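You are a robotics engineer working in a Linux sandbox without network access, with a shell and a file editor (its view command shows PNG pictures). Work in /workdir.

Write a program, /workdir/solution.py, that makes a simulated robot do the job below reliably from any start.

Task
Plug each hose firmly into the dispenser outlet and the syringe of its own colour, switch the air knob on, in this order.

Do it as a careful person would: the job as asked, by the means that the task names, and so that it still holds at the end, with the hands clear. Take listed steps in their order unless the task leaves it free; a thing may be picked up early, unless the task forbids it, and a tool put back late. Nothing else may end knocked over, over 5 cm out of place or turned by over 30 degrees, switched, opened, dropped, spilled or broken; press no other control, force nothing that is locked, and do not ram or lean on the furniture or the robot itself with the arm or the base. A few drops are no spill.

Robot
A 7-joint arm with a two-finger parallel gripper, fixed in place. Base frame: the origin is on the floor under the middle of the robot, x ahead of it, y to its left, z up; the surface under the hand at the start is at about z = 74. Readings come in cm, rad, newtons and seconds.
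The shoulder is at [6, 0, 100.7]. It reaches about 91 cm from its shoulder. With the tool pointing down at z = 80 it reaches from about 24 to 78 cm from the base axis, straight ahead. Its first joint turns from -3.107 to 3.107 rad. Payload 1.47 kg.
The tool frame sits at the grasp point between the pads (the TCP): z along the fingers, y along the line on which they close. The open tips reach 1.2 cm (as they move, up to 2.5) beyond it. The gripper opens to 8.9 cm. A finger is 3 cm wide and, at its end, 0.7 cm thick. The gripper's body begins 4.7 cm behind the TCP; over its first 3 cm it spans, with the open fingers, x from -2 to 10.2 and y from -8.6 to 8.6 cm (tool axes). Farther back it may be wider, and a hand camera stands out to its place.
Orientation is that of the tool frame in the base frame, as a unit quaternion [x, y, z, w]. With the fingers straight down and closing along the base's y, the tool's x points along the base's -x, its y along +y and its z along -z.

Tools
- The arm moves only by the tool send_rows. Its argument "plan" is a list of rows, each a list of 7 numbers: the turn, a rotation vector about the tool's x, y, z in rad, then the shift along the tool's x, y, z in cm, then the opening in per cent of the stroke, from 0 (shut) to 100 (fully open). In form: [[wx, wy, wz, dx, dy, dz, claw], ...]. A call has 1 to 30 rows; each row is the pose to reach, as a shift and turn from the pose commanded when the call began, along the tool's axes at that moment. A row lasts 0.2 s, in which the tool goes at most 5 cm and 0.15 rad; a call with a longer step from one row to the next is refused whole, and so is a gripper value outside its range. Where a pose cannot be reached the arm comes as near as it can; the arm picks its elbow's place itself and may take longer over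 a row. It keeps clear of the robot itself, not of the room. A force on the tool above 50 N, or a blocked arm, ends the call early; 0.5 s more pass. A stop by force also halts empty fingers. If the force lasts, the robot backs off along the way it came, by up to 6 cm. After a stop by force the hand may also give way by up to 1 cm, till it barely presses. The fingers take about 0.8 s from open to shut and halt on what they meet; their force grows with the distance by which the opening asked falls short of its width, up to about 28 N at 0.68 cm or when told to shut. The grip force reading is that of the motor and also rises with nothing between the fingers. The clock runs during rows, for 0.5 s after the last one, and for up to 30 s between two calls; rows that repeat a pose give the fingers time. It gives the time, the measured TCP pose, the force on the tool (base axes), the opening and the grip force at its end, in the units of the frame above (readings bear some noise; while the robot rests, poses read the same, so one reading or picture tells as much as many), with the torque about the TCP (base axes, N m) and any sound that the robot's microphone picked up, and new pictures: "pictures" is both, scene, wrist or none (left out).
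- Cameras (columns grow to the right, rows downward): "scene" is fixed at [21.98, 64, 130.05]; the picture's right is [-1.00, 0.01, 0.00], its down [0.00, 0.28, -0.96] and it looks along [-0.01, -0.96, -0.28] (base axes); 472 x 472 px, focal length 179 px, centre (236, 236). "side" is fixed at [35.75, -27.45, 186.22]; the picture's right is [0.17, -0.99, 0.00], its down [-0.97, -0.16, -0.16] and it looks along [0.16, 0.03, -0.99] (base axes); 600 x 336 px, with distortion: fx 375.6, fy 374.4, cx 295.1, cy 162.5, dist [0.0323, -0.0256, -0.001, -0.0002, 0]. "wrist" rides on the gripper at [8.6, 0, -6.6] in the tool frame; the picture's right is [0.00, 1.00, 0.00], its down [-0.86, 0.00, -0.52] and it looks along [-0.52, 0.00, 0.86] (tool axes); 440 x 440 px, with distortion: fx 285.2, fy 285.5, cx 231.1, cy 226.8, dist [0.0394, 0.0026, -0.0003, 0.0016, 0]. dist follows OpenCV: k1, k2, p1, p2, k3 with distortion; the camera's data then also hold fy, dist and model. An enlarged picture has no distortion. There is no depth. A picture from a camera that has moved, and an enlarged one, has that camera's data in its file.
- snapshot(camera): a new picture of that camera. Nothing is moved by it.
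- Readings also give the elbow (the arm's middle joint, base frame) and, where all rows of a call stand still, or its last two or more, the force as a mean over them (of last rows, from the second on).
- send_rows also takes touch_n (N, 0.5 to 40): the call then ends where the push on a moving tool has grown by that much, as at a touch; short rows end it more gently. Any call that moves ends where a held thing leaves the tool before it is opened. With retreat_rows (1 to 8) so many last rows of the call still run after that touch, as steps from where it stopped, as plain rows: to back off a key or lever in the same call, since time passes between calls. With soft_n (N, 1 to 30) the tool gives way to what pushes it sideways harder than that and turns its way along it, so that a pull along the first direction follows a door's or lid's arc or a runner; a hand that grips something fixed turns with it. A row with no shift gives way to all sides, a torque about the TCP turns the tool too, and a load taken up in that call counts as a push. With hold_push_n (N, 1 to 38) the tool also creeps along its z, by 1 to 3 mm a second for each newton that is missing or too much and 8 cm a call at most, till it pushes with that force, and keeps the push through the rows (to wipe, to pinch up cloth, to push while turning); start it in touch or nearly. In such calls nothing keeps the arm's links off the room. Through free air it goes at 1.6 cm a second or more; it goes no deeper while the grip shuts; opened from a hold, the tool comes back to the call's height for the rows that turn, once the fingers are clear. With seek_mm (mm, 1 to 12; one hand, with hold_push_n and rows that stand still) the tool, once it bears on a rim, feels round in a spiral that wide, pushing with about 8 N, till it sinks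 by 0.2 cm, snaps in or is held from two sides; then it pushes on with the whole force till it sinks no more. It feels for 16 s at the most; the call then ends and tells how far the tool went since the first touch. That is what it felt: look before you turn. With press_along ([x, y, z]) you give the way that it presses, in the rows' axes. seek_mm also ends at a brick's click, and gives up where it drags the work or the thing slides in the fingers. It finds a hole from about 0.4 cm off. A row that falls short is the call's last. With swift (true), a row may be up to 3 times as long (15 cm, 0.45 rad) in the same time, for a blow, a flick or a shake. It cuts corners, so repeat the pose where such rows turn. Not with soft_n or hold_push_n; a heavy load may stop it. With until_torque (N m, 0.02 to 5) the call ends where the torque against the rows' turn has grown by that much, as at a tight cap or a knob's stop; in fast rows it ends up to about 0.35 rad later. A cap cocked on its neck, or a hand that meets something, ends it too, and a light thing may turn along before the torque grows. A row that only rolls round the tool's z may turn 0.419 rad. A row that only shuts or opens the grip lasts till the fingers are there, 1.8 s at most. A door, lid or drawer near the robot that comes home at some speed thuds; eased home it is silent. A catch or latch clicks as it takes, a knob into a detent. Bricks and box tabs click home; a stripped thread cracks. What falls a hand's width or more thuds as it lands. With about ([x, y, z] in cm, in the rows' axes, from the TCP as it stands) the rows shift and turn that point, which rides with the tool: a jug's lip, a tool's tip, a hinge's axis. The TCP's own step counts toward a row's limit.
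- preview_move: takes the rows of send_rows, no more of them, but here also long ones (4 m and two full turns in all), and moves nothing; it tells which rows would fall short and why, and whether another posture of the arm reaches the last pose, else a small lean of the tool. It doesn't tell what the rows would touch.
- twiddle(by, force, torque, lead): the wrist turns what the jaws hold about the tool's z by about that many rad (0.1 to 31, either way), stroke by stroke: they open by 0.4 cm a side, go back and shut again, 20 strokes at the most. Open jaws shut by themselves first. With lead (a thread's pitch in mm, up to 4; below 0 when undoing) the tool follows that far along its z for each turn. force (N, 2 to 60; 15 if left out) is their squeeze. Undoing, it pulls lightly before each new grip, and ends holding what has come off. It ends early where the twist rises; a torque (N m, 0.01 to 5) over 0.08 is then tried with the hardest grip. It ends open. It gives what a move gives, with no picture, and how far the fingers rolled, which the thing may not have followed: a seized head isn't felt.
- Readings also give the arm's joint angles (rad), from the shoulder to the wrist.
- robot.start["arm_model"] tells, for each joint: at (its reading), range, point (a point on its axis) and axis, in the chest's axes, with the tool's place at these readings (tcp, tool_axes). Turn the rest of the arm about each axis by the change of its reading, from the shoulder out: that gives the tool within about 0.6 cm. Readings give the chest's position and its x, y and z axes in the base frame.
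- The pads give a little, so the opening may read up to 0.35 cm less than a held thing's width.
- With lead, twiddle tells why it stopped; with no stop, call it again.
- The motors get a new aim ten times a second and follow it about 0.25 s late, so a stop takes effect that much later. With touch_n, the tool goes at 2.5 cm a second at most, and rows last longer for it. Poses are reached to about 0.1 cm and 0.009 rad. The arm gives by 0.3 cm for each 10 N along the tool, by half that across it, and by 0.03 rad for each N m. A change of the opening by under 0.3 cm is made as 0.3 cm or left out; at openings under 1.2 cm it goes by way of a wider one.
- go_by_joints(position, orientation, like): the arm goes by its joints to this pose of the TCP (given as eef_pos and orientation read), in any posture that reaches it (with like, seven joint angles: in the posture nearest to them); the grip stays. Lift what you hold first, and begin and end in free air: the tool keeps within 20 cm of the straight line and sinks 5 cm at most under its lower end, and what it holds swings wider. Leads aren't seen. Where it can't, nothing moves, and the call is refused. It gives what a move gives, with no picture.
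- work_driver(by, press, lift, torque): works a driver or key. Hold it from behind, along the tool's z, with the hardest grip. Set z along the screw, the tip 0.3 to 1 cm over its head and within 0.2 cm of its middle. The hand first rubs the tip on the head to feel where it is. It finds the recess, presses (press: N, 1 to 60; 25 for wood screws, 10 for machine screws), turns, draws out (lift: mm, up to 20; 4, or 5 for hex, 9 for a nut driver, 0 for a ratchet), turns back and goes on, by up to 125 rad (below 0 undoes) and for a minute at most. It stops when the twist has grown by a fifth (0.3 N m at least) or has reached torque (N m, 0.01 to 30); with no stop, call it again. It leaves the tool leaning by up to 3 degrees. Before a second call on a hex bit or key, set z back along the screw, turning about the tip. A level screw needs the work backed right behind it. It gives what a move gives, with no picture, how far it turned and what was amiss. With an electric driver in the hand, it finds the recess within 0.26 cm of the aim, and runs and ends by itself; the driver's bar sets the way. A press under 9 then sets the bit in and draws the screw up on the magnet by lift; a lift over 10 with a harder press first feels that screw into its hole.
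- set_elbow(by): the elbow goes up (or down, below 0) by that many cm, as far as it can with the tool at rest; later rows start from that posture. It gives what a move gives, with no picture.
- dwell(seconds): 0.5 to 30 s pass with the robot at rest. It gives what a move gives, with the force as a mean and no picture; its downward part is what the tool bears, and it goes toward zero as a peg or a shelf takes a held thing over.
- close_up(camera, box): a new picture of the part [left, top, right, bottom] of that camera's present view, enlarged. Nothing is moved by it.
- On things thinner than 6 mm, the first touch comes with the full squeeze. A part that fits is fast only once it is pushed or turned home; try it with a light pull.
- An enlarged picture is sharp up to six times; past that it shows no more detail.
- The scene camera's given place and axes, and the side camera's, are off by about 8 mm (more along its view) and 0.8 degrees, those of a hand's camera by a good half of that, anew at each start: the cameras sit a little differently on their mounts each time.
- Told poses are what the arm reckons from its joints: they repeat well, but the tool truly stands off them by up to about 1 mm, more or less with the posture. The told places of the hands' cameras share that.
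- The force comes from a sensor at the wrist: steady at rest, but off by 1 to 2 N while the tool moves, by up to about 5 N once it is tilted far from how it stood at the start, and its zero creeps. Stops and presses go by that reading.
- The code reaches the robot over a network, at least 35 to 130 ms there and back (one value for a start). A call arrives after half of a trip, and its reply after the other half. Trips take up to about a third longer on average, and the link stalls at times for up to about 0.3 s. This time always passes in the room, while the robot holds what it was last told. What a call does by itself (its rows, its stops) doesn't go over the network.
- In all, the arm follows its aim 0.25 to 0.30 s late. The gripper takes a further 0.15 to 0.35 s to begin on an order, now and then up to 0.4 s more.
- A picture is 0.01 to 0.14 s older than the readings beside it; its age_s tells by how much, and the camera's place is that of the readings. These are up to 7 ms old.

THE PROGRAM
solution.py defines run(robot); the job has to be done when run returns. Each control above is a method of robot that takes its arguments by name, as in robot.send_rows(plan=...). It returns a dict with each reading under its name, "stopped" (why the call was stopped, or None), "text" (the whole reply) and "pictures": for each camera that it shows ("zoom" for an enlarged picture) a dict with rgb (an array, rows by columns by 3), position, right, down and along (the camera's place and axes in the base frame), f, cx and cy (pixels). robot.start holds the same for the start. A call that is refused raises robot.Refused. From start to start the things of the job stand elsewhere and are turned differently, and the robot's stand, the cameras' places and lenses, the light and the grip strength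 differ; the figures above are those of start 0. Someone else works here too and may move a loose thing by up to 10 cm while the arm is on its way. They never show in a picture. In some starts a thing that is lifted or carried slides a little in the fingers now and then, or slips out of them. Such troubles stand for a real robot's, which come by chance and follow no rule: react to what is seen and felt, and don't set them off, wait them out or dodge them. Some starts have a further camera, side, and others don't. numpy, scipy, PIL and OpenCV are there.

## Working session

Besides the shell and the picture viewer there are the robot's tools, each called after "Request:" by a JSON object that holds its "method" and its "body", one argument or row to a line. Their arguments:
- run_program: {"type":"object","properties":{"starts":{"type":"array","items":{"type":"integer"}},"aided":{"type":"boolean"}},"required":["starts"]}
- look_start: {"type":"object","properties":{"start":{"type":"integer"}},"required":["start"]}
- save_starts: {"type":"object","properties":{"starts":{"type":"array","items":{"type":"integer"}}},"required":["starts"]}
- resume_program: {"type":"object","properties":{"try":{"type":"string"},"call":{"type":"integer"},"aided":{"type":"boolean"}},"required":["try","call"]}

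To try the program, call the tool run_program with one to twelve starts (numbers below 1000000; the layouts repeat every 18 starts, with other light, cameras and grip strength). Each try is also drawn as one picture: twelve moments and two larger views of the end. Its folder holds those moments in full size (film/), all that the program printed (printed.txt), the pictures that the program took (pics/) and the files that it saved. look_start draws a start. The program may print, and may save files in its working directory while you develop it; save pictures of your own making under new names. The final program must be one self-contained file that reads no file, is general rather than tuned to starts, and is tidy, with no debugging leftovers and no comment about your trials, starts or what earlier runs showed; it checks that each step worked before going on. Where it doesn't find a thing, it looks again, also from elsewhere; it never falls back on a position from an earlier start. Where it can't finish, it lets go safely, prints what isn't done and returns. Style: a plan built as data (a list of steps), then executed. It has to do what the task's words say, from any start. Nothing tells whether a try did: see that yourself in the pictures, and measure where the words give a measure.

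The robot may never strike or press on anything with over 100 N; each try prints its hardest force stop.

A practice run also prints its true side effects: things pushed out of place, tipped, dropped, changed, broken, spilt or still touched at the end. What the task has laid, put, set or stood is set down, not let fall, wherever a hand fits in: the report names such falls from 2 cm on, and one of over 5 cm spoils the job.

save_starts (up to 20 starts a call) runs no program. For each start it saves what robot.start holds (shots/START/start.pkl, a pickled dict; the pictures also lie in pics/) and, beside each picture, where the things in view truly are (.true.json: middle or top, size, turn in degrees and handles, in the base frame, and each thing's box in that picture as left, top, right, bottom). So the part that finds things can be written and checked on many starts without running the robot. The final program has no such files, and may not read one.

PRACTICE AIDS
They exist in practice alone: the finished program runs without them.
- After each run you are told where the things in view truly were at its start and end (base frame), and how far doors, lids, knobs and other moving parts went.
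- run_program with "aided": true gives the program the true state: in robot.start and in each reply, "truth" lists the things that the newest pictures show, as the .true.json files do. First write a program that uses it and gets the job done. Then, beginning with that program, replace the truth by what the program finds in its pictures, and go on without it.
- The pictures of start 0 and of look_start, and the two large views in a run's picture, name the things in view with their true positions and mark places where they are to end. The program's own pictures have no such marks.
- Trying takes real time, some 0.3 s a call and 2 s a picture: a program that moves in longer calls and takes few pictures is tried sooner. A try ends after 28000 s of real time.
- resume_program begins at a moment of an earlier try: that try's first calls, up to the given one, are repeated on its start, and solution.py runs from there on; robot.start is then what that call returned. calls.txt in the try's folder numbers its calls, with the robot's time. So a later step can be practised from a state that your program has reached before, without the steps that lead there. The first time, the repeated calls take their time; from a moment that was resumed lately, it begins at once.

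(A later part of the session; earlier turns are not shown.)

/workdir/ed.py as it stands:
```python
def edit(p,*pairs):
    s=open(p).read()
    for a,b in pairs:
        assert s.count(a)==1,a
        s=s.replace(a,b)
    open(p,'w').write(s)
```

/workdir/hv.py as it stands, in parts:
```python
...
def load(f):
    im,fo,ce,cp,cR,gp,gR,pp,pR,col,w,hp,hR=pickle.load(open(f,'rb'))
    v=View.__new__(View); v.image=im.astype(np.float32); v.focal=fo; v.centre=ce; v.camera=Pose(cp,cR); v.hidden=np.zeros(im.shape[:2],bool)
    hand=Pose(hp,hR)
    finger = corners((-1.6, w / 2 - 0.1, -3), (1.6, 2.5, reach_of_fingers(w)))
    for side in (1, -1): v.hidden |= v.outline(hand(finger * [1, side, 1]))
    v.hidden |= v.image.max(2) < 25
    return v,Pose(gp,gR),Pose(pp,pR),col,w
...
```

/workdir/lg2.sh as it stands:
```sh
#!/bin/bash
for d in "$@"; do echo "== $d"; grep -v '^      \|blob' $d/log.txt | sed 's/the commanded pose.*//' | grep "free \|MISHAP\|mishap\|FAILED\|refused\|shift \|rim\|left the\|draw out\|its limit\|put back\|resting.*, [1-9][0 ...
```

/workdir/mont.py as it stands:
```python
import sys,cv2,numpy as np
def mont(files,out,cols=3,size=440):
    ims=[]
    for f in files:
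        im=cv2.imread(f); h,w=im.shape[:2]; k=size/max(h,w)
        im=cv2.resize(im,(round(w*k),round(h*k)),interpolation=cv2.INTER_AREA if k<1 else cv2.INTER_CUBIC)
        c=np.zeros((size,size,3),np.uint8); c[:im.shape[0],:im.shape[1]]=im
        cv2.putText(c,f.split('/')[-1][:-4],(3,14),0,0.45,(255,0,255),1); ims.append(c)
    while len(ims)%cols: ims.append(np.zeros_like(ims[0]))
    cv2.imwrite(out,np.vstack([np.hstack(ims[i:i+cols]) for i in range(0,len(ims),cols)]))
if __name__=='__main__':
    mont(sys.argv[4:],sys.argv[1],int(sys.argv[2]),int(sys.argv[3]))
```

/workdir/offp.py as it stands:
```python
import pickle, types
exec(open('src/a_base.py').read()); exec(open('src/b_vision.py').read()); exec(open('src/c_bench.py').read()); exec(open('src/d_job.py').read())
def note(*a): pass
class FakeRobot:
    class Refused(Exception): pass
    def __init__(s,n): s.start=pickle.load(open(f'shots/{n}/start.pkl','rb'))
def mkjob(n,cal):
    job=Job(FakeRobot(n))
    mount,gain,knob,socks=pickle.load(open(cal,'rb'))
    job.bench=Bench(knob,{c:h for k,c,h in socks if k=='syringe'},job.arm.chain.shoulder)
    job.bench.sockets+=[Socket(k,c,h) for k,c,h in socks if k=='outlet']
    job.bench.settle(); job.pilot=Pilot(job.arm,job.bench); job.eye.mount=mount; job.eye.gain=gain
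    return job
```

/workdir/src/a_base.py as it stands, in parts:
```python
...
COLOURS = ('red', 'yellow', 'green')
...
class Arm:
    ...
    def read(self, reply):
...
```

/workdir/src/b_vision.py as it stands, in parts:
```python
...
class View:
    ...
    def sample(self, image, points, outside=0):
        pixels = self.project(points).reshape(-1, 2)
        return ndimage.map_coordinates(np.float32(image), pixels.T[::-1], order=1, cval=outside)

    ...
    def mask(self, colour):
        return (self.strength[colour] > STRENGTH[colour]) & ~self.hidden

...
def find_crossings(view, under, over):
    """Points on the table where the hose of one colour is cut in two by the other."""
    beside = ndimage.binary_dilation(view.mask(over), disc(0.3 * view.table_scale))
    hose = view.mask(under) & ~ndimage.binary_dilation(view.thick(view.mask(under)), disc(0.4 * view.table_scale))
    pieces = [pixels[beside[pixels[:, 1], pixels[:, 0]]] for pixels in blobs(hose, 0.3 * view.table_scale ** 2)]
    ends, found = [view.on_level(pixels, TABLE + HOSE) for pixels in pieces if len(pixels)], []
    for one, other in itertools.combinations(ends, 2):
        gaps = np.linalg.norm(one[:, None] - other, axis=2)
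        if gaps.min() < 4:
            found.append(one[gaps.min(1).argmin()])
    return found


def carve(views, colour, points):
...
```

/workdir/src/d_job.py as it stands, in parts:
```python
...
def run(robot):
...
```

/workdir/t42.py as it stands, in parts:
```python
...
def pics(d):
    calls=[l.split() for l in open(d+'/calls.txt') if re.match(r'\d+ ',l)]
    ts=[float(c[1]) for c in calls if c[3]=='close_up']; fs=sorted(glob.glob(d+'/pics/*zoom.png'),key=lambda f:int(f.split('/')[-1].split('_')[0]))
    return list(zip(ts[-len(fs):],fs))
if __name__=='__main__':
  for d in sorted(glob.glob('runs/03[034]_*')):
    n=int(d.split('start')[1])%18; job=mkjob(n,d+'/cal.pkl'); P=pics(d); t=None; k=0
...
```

View /workdir/m.png

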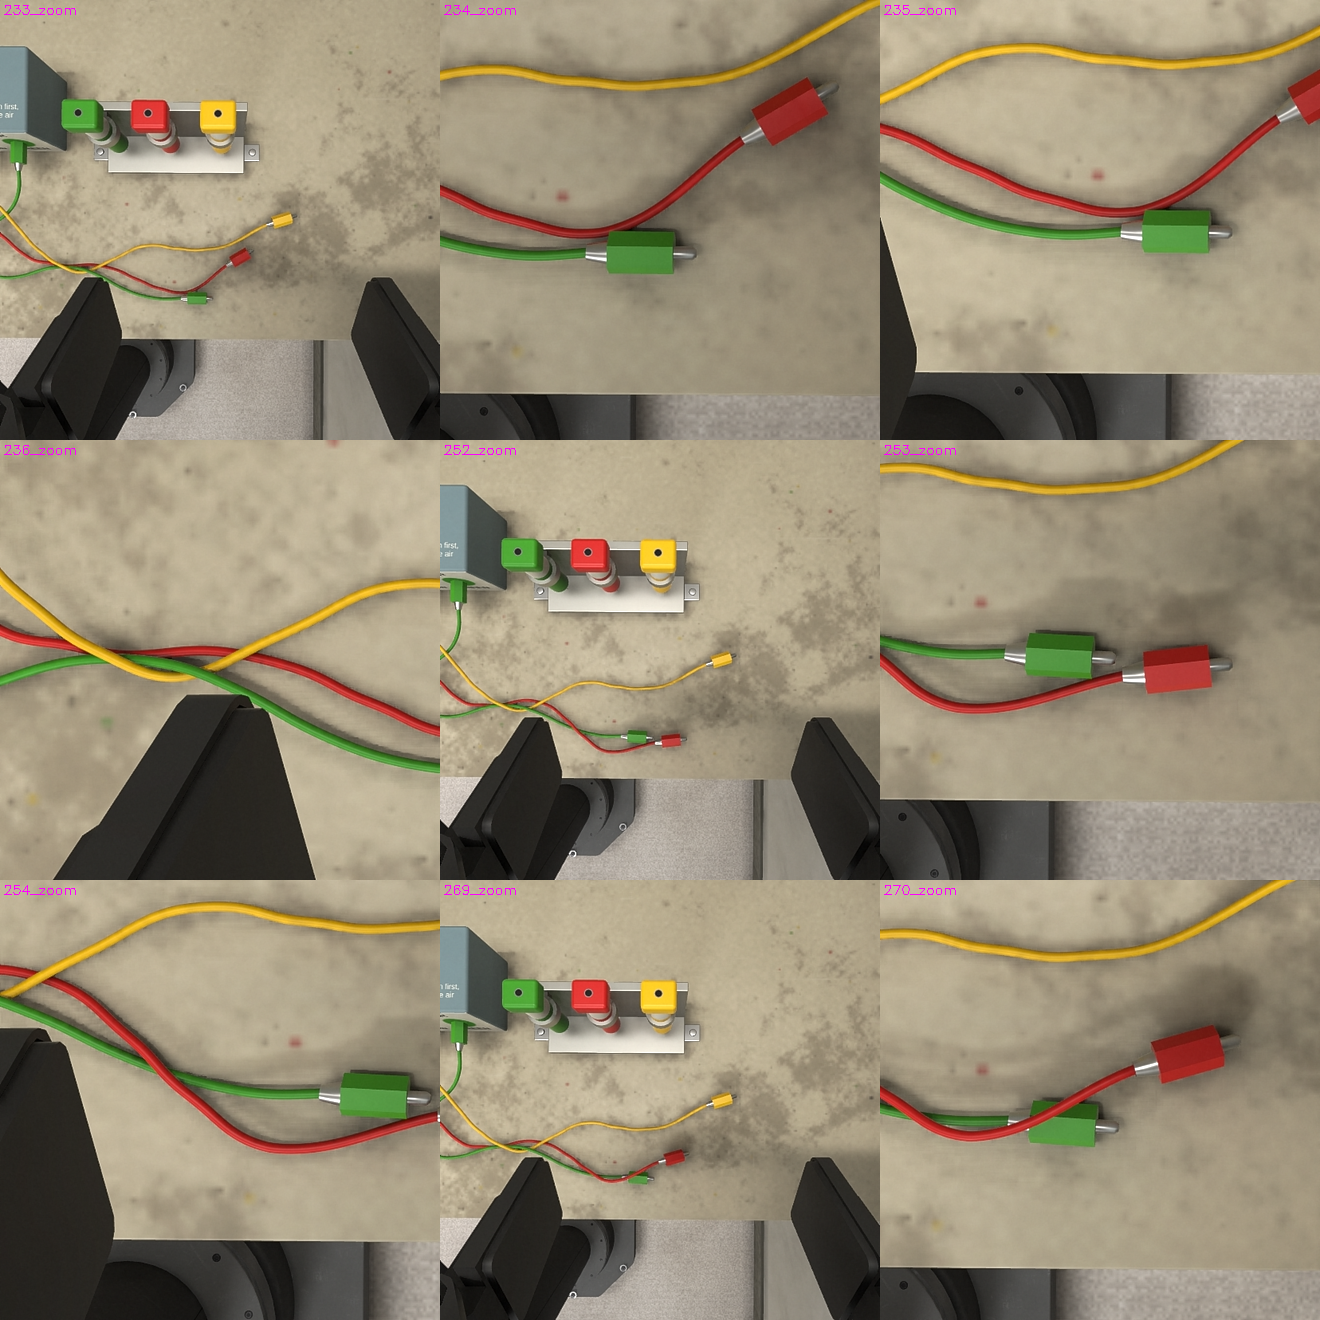

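```bash
cd /workdir && python - <<'E'
from ed import edit
edit('src/b_vision.py',('''        gaps = np.linalg.norm(one[:, None] - other, axis=2)
        if gaps.min() < 4:
            found.append(one[gaps.min(1).argmin()])
''','''        gaps = np.linalg.norm(one[:, None] - other, axis=2)
        span = np.linspace(one[gaps.min(1).argmin()], other[gaps.min(0).argmin()], 30)
        cover = {colour: view.sample(view.mask(colour), span).mean() for colour in COLOURS if colour != under}
        if gaps.min() < 4 and cover[over] > 0.15 and cover[over] == max(cover.values()):
            found.append(span[0])
'''))
E
sed -i "s#glob.glob('runs/03\[034\]_\*')#glob.glob('runs/03[3456]_*')+glob.glob('runs/042_*')#" t42.py && time python t42.py > t42.out 2>&1; cat t42.out | grep -v '\[\] \[\] -> \[\] \[\]' | cut -c1-120
```

```text
033_start46 382.5 275_zoom.png red green [] [26.03] -> [] [26.]
033_start51 376.8 259_zoom.png red green [8.54] [] -> [] []
034_start47 312.4 243_zoom.png red green [28.79] [] -> [28.8] []
034_start67 362.0 267_zoom.png yellow red [21.49] [] -> [21.5] []
034_start67 404.1 291_zoom.png yellow red [25.82 29.97] [] -> [] []
034_start69 429.9 290_zoom.png red green [8.01] [] -> [] []
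035_start37 573.0 354_zoom.png red green [] [31.68] -> [] [31.7]
035_start37 573.0 357_zoom.png yellow green [] [24.9] -> [] [24.9]
035_start38 280.5 227_zoom.png red green [4.38] [] -> [4.4] []
035_start38 397.4 306_zoom.png yellow red [] [4.88] -> [] [4.9]
035_start39 239.1 195_zoom.png red green [] [34.5] -> [] [34.5]
035_start39 239.1 196_zoom.png yellow green [15.11] [] -> [15.1] []
035_start40 278.5 222_zoom.png red green [] [3.6] -> [] [3.6]
035_start40 343.7 269_zoom.png yellow red [14.02] [] -> [] []
035_start40 378.0 292_zoom.png yellow red [19.32] [] -> [] []
035_start41 313.6 244_zoom.png yellow red [30.92] [] -> [30.9] []
035_start42 321.5 238_zoom.png red green [] [30.54] -> [] [30.5]
035_start42 321.5 239_zoom.png yellow green [] [10.01] -> [] [10.]
035_start42 353.0 258_zoom.png red green [] [29.57] -> [] [29.6]
035_start42 353.0 259_zoom.png yellow green [] [21.27] -> [] [21.3]
035_start45 270.3 218_zoom.png red green [] [27.12] -> [] [27.1]
035_start45 270.3 220_zoom.png yellow green [] [17.34] -> [] [17.3]
035_start87 459.4 314_zoom.png red green [] [22.09] -> [] [22.1]
035_start87 487.4 333_zoom.png red green [27.29] [22.97] -> [27.3] [23.]
035_start87 518.0 352_zoom.png red green [27.14] [22.06] -> [27.1] [22.1]
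035_start87 536.8 366_zoom.png red green [27.18] [22.05] -> [27.2] [22.1]
035_start87 565.2 385_zoom.png red green [27.4] [22.84] -> [27.4] [22.8]
035_start87 584.1 398_zoom.png red green [27.42] [22.85] -> [27.4] [22.8]
035_start87 614.8 417_zoom.png red green [27.17] [23.48] -> [27.2] [23.5]
035_start87 641.5 436_zoom.png red green [] [19.] -> [] [19.]
036_start105 490.3 335_zoom.png red green [28.39] [22.58] -> [28.4] [22.6]
036_start105 519.9 354_zoom.png red green [28.32] [23.92] -> [28.3] [23.9]
036_start105 550.5 373_zoom.png red green [27.82] [22.72] -> [27.8] [22.7]
036_start105 577.8 391_zoom.png red green [27.29] [22.99] -> [27.3] [23.]
036_start105 606.3 410_zoom.png red green [28.22] [23.86] -> [28.2] [23.9]
036_start43 394.9 281_zoom.png red green [9.6] [] -> [9.6] []
036_start43 512.8 358_zoom.png yellow red [] [8.56] -> [] [8.6]
036_start44 370.2 271_zoom.png red green [] [21.9] -> [] [21.9]
036_start44 370.2 273_zoom.png yellow green [] [38.64] -> [] [38.6]
036_start44 399.4 292_zoom.png red green [] [21.26] -> [] [21.3]
036_start44 399.4 293_zoom.png yellow green [] [38.34] -> [] [38.3]
036_start48 306.2 237_zoom.png red green [] [33.42] -> [] [33.4]
036_start48 332.1 255_zoom.png red green [] [33.72] -> [] [33.7]
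036_start50 233.5 197_zoom.png red green [] [35.55] -> [] [35.6]
036_start52 298.4 231_zoom.png red green [] [15.45] -> [] [15.4]
036_start53 342.0 240_zoom.png red green [] [5.92] -> [] [5.9]
036_start53 382.1 259_zoom.png red green [] [8.09] -> [] [8.1]
036_start55 368.3 247_zoom.png red green [] [30.09] -> [] [30.1]
036_start55 368.3 248_zoom.png yellow green [] [23.63] -> [] [23.6]
036_start56 299.1 236_zoom.png red green [4.68] [] -> [4.7] []
036_start56 394.8 297_zoom.png yellow red [] [6.19] -> [] [6.2]
036_start57 265.0 213_zoom.png red green [] [33.47] -> [] [33.5]
036_start57 265.0 214_zoom.png yellow green [15.05] [] -> [15.] []
036_start57 294.8 231_zoom.png red green [] [33.29] -> [] [33.3]
036_start60 294.0 228_zoom.png red green [] [32.12] -> [] [32.1]
036_start60 294.0 229_zoom.png yellow green [] [10.11] -> [] [10.1]
036_start60 324.6 247_zoom.png red green [] [31.09] -> [] [31.1]
036_start60 324.6 248_zoom.png yellow green [] [21.68] -> [] [21.7]
042_start123 367.1 262_zoom.png red green [] [21.44] -> [] [21.4]
042_start123 396.0 279_zoom.png red green [] [19.3] -> [] [19.3]
042_start141 391.5 265_zoom.png red green [] [22.18] -> [] [22.2]
042_start141 420.9 283_zoom.png red green [27.27] [23.07] -> [27.3] [23.1]
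042_start58 405.2 285_zoom.png red green [] [3.58] -> [] [3.6]
042_start58 492.1 346_zoom.png yellow red [13.54] [] -> [] []
042_start59 367.8 282_zoom.png yellow red [19.29 22.76] [] -> [19.3 22.8] []
042_start62 369.3 286_zoom.png red green [] [21.6] -> [] [21.6]
042_start62 369.3 288_zoom.png yellow green [] [38.17] -> [] [38.2]
042_start62 399.2 307_zoom.png red green [] [21.24] -> [] [21.2]
042_start62 399.2 308_zoom.png yellow green [] [38.] -> [] [38.]
042_start63 255.5 210_zoom.png red green [] [26.96] -> [] [27.]
042_start64 286.5 226_zoom.png red green [] [26.78] -> [] [26.8]
042_start65 268.9 211_zoom.png red green [27.72] [] -> [27.7] []
042_start65 302.0 229_zoom.png red green [15.01] [] -> [15.] []
042_start66 354.9 258_zoom.png red green [] [34.41] -> [] [34.4]
042_start66 379.4 276_zoom.png red green [] [34.29] -> [] [34.3]
042_start66 411.3 295_zoom.png red green [] [35.2] -> [] [35.2]
042_start66 442.7 314_zoom.png red green [] [34.23] -> [] [34.2]
042_start66 466.8 330_zoom.png red green [] [34.29] -> [] [34.3]
042_start66 496.4 348_zoom.png red green [] [35.25] -> [] [35.3]
042_start66 519.7 364_zoom.png red green [] [34.73] -> [] [34.7]
042_start66 550.0 381_zoom.png red green [] [35.93] -> [] [35.9]
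042_start68 232.6 196_zoom.png red green [] [35.71] -> [] [35.7]
042_start73 402.3 213_zoom.png yellow green [] [24.07] -> [] [24.1]
042_start85 300.1 236_zoom.png red green [25.76] [25.99] -> [] []
042_start85 329.5 254_zoom.png red green [13.77] [] -> [13.8] []
042_start85 358.1 270_zoom.png red green [ 6.95 11.74] [] -> [11.7] []
real	0m27.362s
user	0m27.069s
sys	0m0.184s
```

```bash
cd /workdir && python mont.py m.png 3 440 runs/033_start51/pics/259_zoom.png runs/034_start67/pics/291_zoom.png runs/034_start69/pics/290_zoom.png runs/035_start40/pics/{269,292}_zoom.png runs/042_start58/pics/346_zoom.png runs/035_start41/pics/244_zoom.png runs/042_start65/pics/{211,229}_zoom.png
```

```text
(no output)
```

View /workdir/m.png

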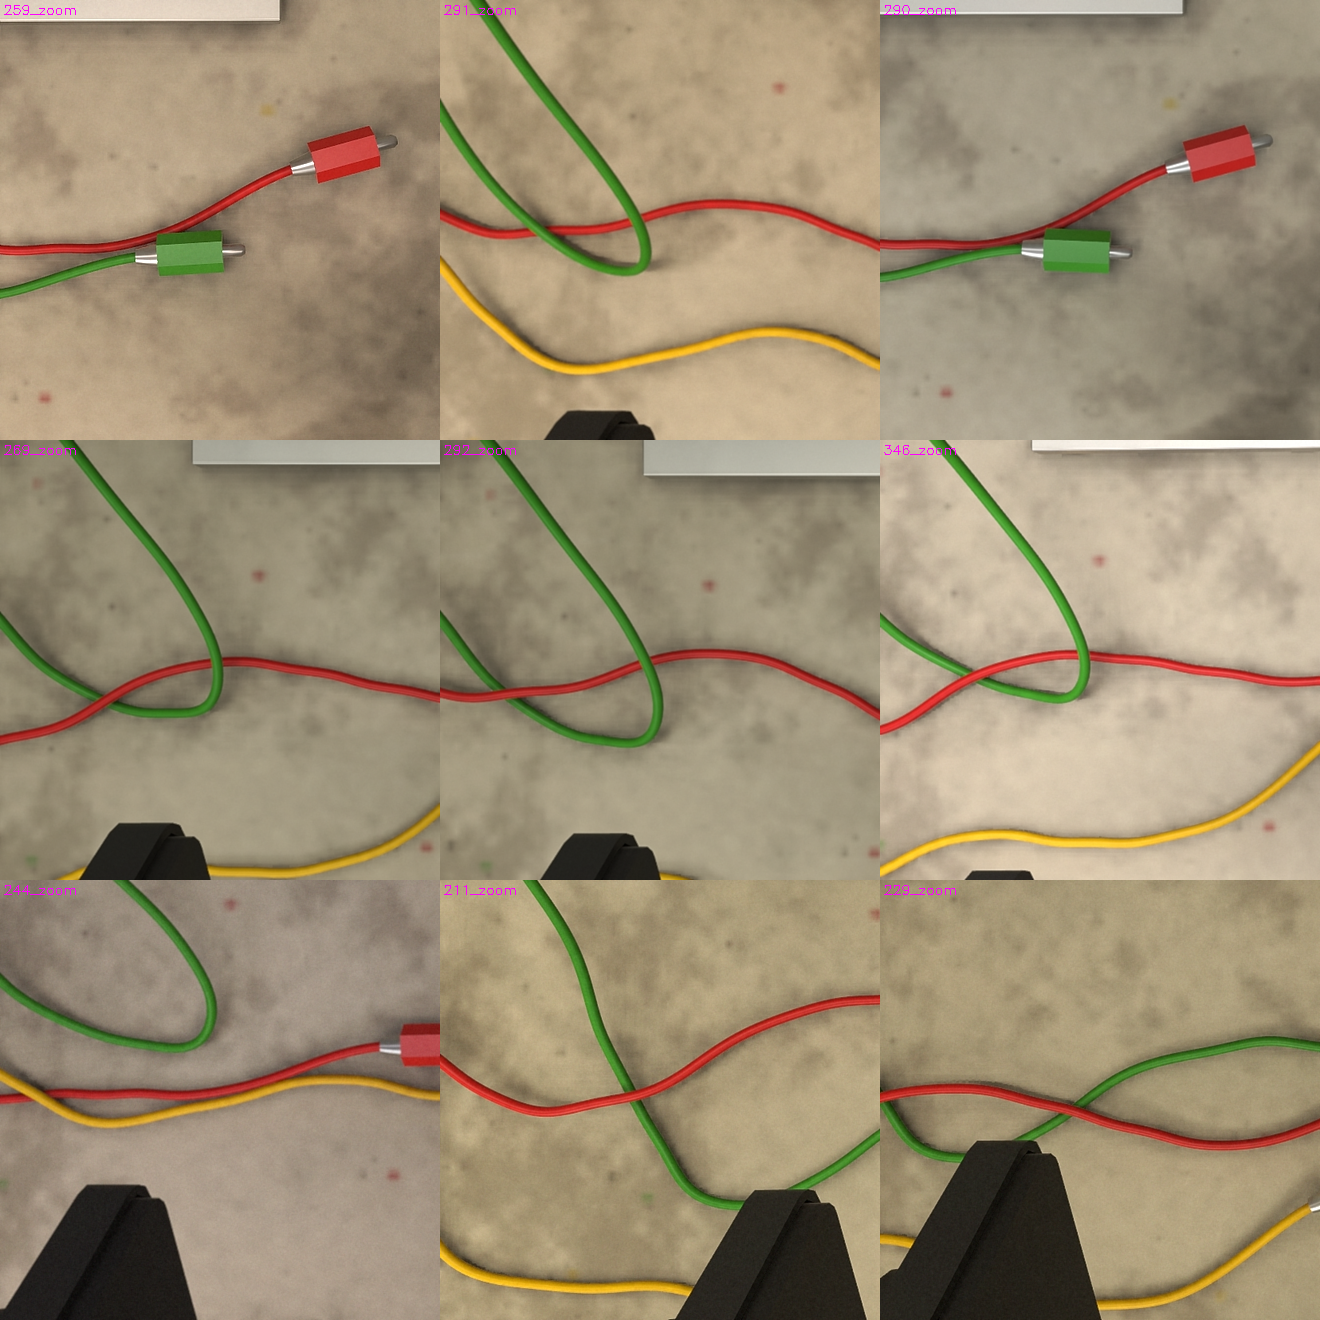

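```bash
cd /workdir && grep -n -B32 -A3 'insert green syringe' runs/042_start63/log.txt | cut -c1-150 | grep -v blob | tail -45; grep 'gap' runs/042_start63/log.txt; echo; grep -n -B14 -A8 '65 N\|force on the tool.*N' runs/042_start66/log.txt | grep -v blob | cut -c1-200 | head -80
```

```text
99-      22 [-21.5    0.59  -0.87] [ 0.92  0.09 -0.01] 1.68
100-      4 [-5.97 -0.5   0.89] [ 0.92  0.09 -0.02] 1.68
101-      0 [-0.01 -1.79  1.46] [ 0.92  0.09 -0.02] 1.68
102-      -4 [ 4.98 -0.42  0.38] [ 0.92  0.1  -0.03] 1.68
103-      0 [-0.41  0.71 -0.1 ] [ 0.92  0.09 -0.02] 1.68
104-247.0 insert red outlet (0, 0) home
108-255.5 free green syringe [-22.47 -41.41  74.8 ] -84 True [(True, True), (True, True), (True, True)]
109-   crossings red green [-15.94 -35.86  74.76] [-20.59  -9.8   74.45] [] [26.96]
110-   resting 0.992 [(np.float64(0.992), 0)]
112-   relook [0.01 0.07 0.1 ] 0.9999901253437476 [] [66.98 -0.13 74.85] -129.51065675379883
113-   resting 0.99 [(np.float64(0.99), 0)]
114-   down [ 0.02  0.04 -0.05] [-0.3  0.2  0.4]
115-   width 1.68
116-   inspect [-0.07  0.05  0.  ] [-0.   -0.01 -0.  ] 0.998 1.68 tip [-0.07  0.05  0.  ]
117-   carry 0 [array([-22.52, -39.83,  79.5 ]), array([-12.61, -21.28,  94.69]), array([ -6.61, -21.28,  94.69])]
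118-   inspect [-0.01  0.05 -0.  ] [-0.   -0.    0.01] 0.993 1.68 tip [-0.01  0.05  0.  ]
119-      touch [-0.25  0.27  2.79] [-0.01  0.05 -0.13]
120-      5 [-0.41  0.45  3.99] [-0.01  0.06 -0.19] 1.68
121-      10 [ 0.96 -0.18  8.57] [-0.03  0.05 -0.32] 1.68
122-      14 [ 1.3  -0.93 11.57] [-0.    0.04 -0.44] 1.68
123-      18 [ 0.25  0.19 16.75] [-0.01  0.05 -0.54] 1.68
124-   ! 291.5 None ['heard: snap']
125-      22 [ 3.63 -1.38 18.79] [-0.01  0.05 -0.82] 1.68
126-      19 [ 0.69  0.19 18.58] [-0.02  0.04 -0.82] 1.68
127-      4 [-0.25  0.29  5.88] [-0.    0.06 -0.8 ] 1.68
128-      0 [-0.16 -0.11 -1.58] [ 0.01  0.05 -0.78] 1.68
129-      -4 [-3.47  1.02 -6.23] [ 0.01  0.04 -0.78] 1.68
130-      0 [ 0.53 -1.58  1.34] [ 0.01  0.05 -0.78] 1.68
131:298.1 insert green syringe (0, 0) home
132-   via hub
   gap red syringe [ 0.04 -0.02  0.01] 1.0
   gap yellow syringe [ 0.15 -0.09  0.07] 0.99
   gap green syringe [-0.12 -0.01  0.06] 0.99
   gap red outlet [ 0.    0.03 -0.  ] 0.99
   gap yellow outlet [ 0.04  0.03 -0.  ] 1.0
   gap green outlet [ 0.02  0.03 -0.  ] 1.0

183-   crossings red green [-12.21 -40.78  74.76] [-14.24  -7.06  74.45] [] [34.29]
184-   resting 0.99 [(np.float64(0.99), 0)]
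185-   shift [-13.8  -37.39  74.75] -66 0 1.732 0.51 [-3.9  0.   0. ] 6
186-   down [-0.01  0.02  0.03] [0.2 0.7 0.4]
187-   width 1.64
191-496.4 free green syringe [-17.93 -37.55  74.76] -78 True [(False, True), (False, True), (False, True)]
192-   crossings red green [-16.74 -41.08  74.79] [-17.13 -39.29  74.45] [] []
193-   crossings red green [-16.74 -41.08  74.79] [-14.37  -6.96  74.45] [] [35.25]
194-   resting 0.989 [(np.float64(0.989), 0)]
195-   shift [-17.88 -37.49  74.75] -76 0 1.732 0.51 [4.68 1.5  0.  ] 6
196-   down [0.02 0.06 0.03] [0.  0.7 0.4]
197:   ! 510.0 stopped in row 1: the force on the tool passed its limit at 65 N (the readings are from after the stop); the commanded pose is now the measured one []
198-   width 0.0
199-   mishap Mishap('the fingers did not get a clean hold')
203-519.7 free green syringe [-18.23 -37.7   74.76] -69 True [(False, True), (False, True), (False, True)]
204-   crossings red green [-16.2  -40.51  74.77] [-17.16 -39.26  74.45] [] []
205-   crossings red green [-16.2  -40.51  74.77] [-15.06  -6.88  74.45] [] [34.73]
--
228-      14 [-0.34  0.   13.25] [-0.01  0.05 -0.33] 1.67
229-      18 [ 1.25 -0.32 16.49] [ 0.    0.04 -0.46] 1.67
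230-      22 [ 1.09 -0.05 21.12] [-0.    0.04 -0.51] 1.67
231-      25 [-0.76  0.16 24.2 ] [-0.03  0.06 -0.55] 1.67
232-      28 [ 0.28 -0.69 25.53] [-0.1   0.05 -0.87] 1.67
233-      4 [0.14 0.83 5.28] [-0.1   0.06 -0.87] 1.67
234-      0 [-1.86 -1.12 -0.56] [-0.11  0.05 -0.87] 1.67
235-596.2 insert green syringe (0, 0) stiff
236-   ferrule 0.59
237-      touch [-1.17  0.38  3.03] [-0.01 -0.01  0.  ]
238-      8 [-0.98  0.12  7.46] [ 0.04 -0.03  0.  ] 0.59
239-      15 [ 0.49 -0.57 14.59] [ 0.04 -0.03  0.  ] 0.59
240-      22 [ 1.37 -0.68 22.24] [ 0.03 -0.03 -0.01] 0.59
241-      27 [ 0.86 -0.81 26.52] [ 0.01  0.03 -0.03] 0.59
242:   ! 612.6 stopped in row 3: the force on the tool passed its limit at 50 N (the readings are from after the stop); the commanded pose is now the measured one ['heard: snap']
243-      31 [-2.39 -0.29 30.53] [-0.33  0.05 -0.51] 0.59
244-      28 [-5.96  0.94  0.53] [-0.14  0.07 -0.47] 0.59
245-      4 [-0.63 -0.89  3.54] [-0.12  0.06 -0.47] 0.59
246-      0 [0.19 0.94 0.55] [-0.15  0.02 -0.46] 0.59
247-      -4 [-1.41 -0.53 -0.84] [-0.09  0.02 -0.43] 0.56
248-      0 [-2.11 -0.33 -0.44] [-0.05 -0.06 -0.18] 0.31
249-619.4 behind green syringe home
```

```bash
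cd /workdir && cat snaps.py; python snaps.py 'runs/042_*' | head -90
```

```text
import glob,re,sys
for f in sorted(sum([glob.glob(a+'/log.txt') for a in sys.argv[1:]],[])):
    out=[];seq=[];snap=None;peak=0
    for l in open(f):
        m=re.match(r'\s{6}(-?\d+) \[\s*(\S+)\s+(\S+)\s+(\S+?)\s*\] \[\s*(\S+)\s+(\S+)\s+(\S+?)\s*\] (\S+)',l)
        if 'touch [' in l: seq=[];snap=None
        if 'snap' in l: snap=len(seq)
        if m: seq.append([float(x) for x in m.groups()])
        m=re.match(r'[\d.]+ (insert|behind) (\w+) (\w+) .*?(\w+)$',l)
        if m:
            k=1 if m[3]=='outlet' else 3
            pk=max([abs(s[k]) for s in (seq[:snap+1] if snap is not None else seq)],default=0)
            out.append(f"{'' if m[1]=='insert' else 'B'}{m[3][0]}{m[2][0]}:{m[4][0]}{pk:.0f}")
            seq=[]
    print(f[5:-8],' '.join(out))
042_start123 og:h23 oy:h22 or:h19 sg:h24 sr:h21 sy:s28 Bsy:h25
042_start141 og:h24 oy:h24 or:h26 sg:h17 sr:s27 Bsr:h26 sy:h17
042_start58 og:r13 og:h20 oy:h23 or:h26 sg:s27 Bsg:h26 sr:s26 Bsr:h29 sy:h24
042_start59 og:h22 oy:s15 Boy:h19 or:h20 sg:h21 sr:h27 sy:s25 Bsy:h27
042_start62 og:s15 Bog:h19 oy:h30 or:h23 sg:h24 sr:h21 sy:s26 Bsy:h26
042_start63 og:h27 oy:h26 or:h20 sg:h19 sr:s26 Bsr:h24 sy:h21
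042_start64 og:h23 oy:s30 Boy:h30 or:h27 sg:h20 sr:h20 sy:s26 Bsy:h27
042_start65 og:h20 oy:h26 or:h26 sg:h24 sr:h21 sy:h17
042_start66 og:h23 oy:s27 Boy:h18 or:s27 Bor:h23 sg:s26 Bsg:h31 sr:h17 sy:s25 Bsy:h26
042_start68 og:h25 oy:h23 or:h15 sg:h27 sr:h21 sy:h16
042_start73 og:h23 oy:h15 sg:r13 sg:r14 sg:h21 sy:h21 Bog:s40 Bog:s41 Bog:s41 Bog:s39 Bog:s39 Bog:s44 Bog:s40 Bog:s42 Bog:s40 Bog:s40
042_start85 og:h27 oy:h22 or:s29 Bor:h29 sg:h17
```

```bash
cd /workdir && ./lg2.sh runs/042_start66 | sed -n 5,60p; python - <<'E'
exec(open('t42.py').read().split("if __name__")[0])
import subprocess
d='runs/042_start66'
P=[(t,f) for t,f in pics(d) if 350<t<575 and json.load(open(f[:-4]+'.json'))['f']>1500]
print(P)
subprocess.run(['python','mont.py','m.png','4','330',*[f for _,f in P]])
E
```

```text
86.5 free green outlet [-17.07  17.22  74.75] 96 True [(True, True)]
141.0 free yellow outlet [-24.2   10.43  74.74] 86 True [(True, True)]
220.9 free red outlet [-5.57  9.41 74.75] 84 True [(True, False)]
   shift [-5.46 10.08 74.75] 97 0 1.732 0.1 [-6.24  1.5   0.  ] 6
250.2 free red outlet [-11.7   10.83  74.74] 96 True [(True, True)]
326.6 free green syringe [-13.22 -34.27  74.75] -67 True [(False, True), (False, True), (False, True)]
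   shift [-13.21 -34.24  74.75] -68 0 1.732 0.51 [-3.  -1.5  0. ] 6
354.9 free green syringe [-16.34 -35.88  74.76] -76 True [(False, True), (False, True), (False, True)]
   shift [-16.33 -35.84  74.75] -76 0 1.732 0.51 [-2.88 -1.5   0.  ] 6
   mishap Mishap("the move was stopped: stopped in row 4: the force on the tool changed by as much as was asked; 
379.4 free green syringe [-16.06 -35.86  74.75] -72 True [(False, True), (False, True), (False, True)]
   shift [-16.01 -35.83  74.75] -70 0 1.732 0.51 [-3.19 -1.5   0.  ] 6
411.3 free green syringe [-19.37 -37.16  74.77] -75 True [(False, True), (False, True), (False, True)]
   shift [-19.32 -37.12  74.75] -74 0 1.732 0.51 [6.12 0.   0.  ] 6
442.7 free green syringe [-13.49 -37.26  74.75] -75 True [(False, True), (False, True), (False, True)]
   shift [-13.47 -37.22  74.75] -75 0 1.732 0.51 [-2.73  1.5   0.  ] 6
   mishap Mishap('the fingers did not get a clean hold')
466.8 free green syringe [-13.81 -37.42  74.75] -66 True [(False, True), (False, True), (False, True)]
   shift [-13.8  -37.39  74.75] -66 0 1.732 0.51 [-3.9  0.   0. ] 6
496.4 free green syringe [-17.93 -37.55  74.76] -78 True [(False, True), (False, True), (False, True)]
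   shift [-17.88 -37.49  74.75] -76 0 1.732 0.51 [4.68 1.5  0.  ] 6
   ! 510.0 stopped in row 1: the force on the tool passed its limit at 65 N (the readings are from after the stop); 
   mishap Mishap('the fingers did not get a clean hold')
519.7 free green syringe [-18.23 -37.7   74.76] -69 True [(False, True), (False, True), (False, True)]
   shift [-18.46 -37.02  74.75] 111 0 1.732 0.51 [-2.24  6.    0.  ] 6
550.0 free green syringe [-20.65 -31.83  74.74] -75 True [(True, True), (True, True), (True, True)]
   ! 612.6 stopped in row 3: the force on the tool passed its limit at 50 N (the readings are from after the stop); 
636.5 free red syringe [-16.44 -40.25  74.75] -93 True [(True, True), (True, True), (True, True)]
704.7 free yellow syringe [-23.57 -37.31  74.75] -83 True [(True, True), (True, True), (True, True)]
[(356.1, 'runs/042_start66/pics/259_zoom.png'), (380.8, 'runs/042_start66/pics/277_zoom.png'), (412.9, 'runs/042_start66/pics/296_zoom.png'), (444.1, 'runs/042_start66/pics/315_zoom.png'), (468.2, 'runs/042_start66/pics/331_zoom.png'), (497.6, 'runs/042_start66/pics/349_zoom.png'), (521.0, 'runs/042_start66/pics/365_zoom.png'), (551.0, 'runs/042_start66/pics/382_zoom.png')]
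```

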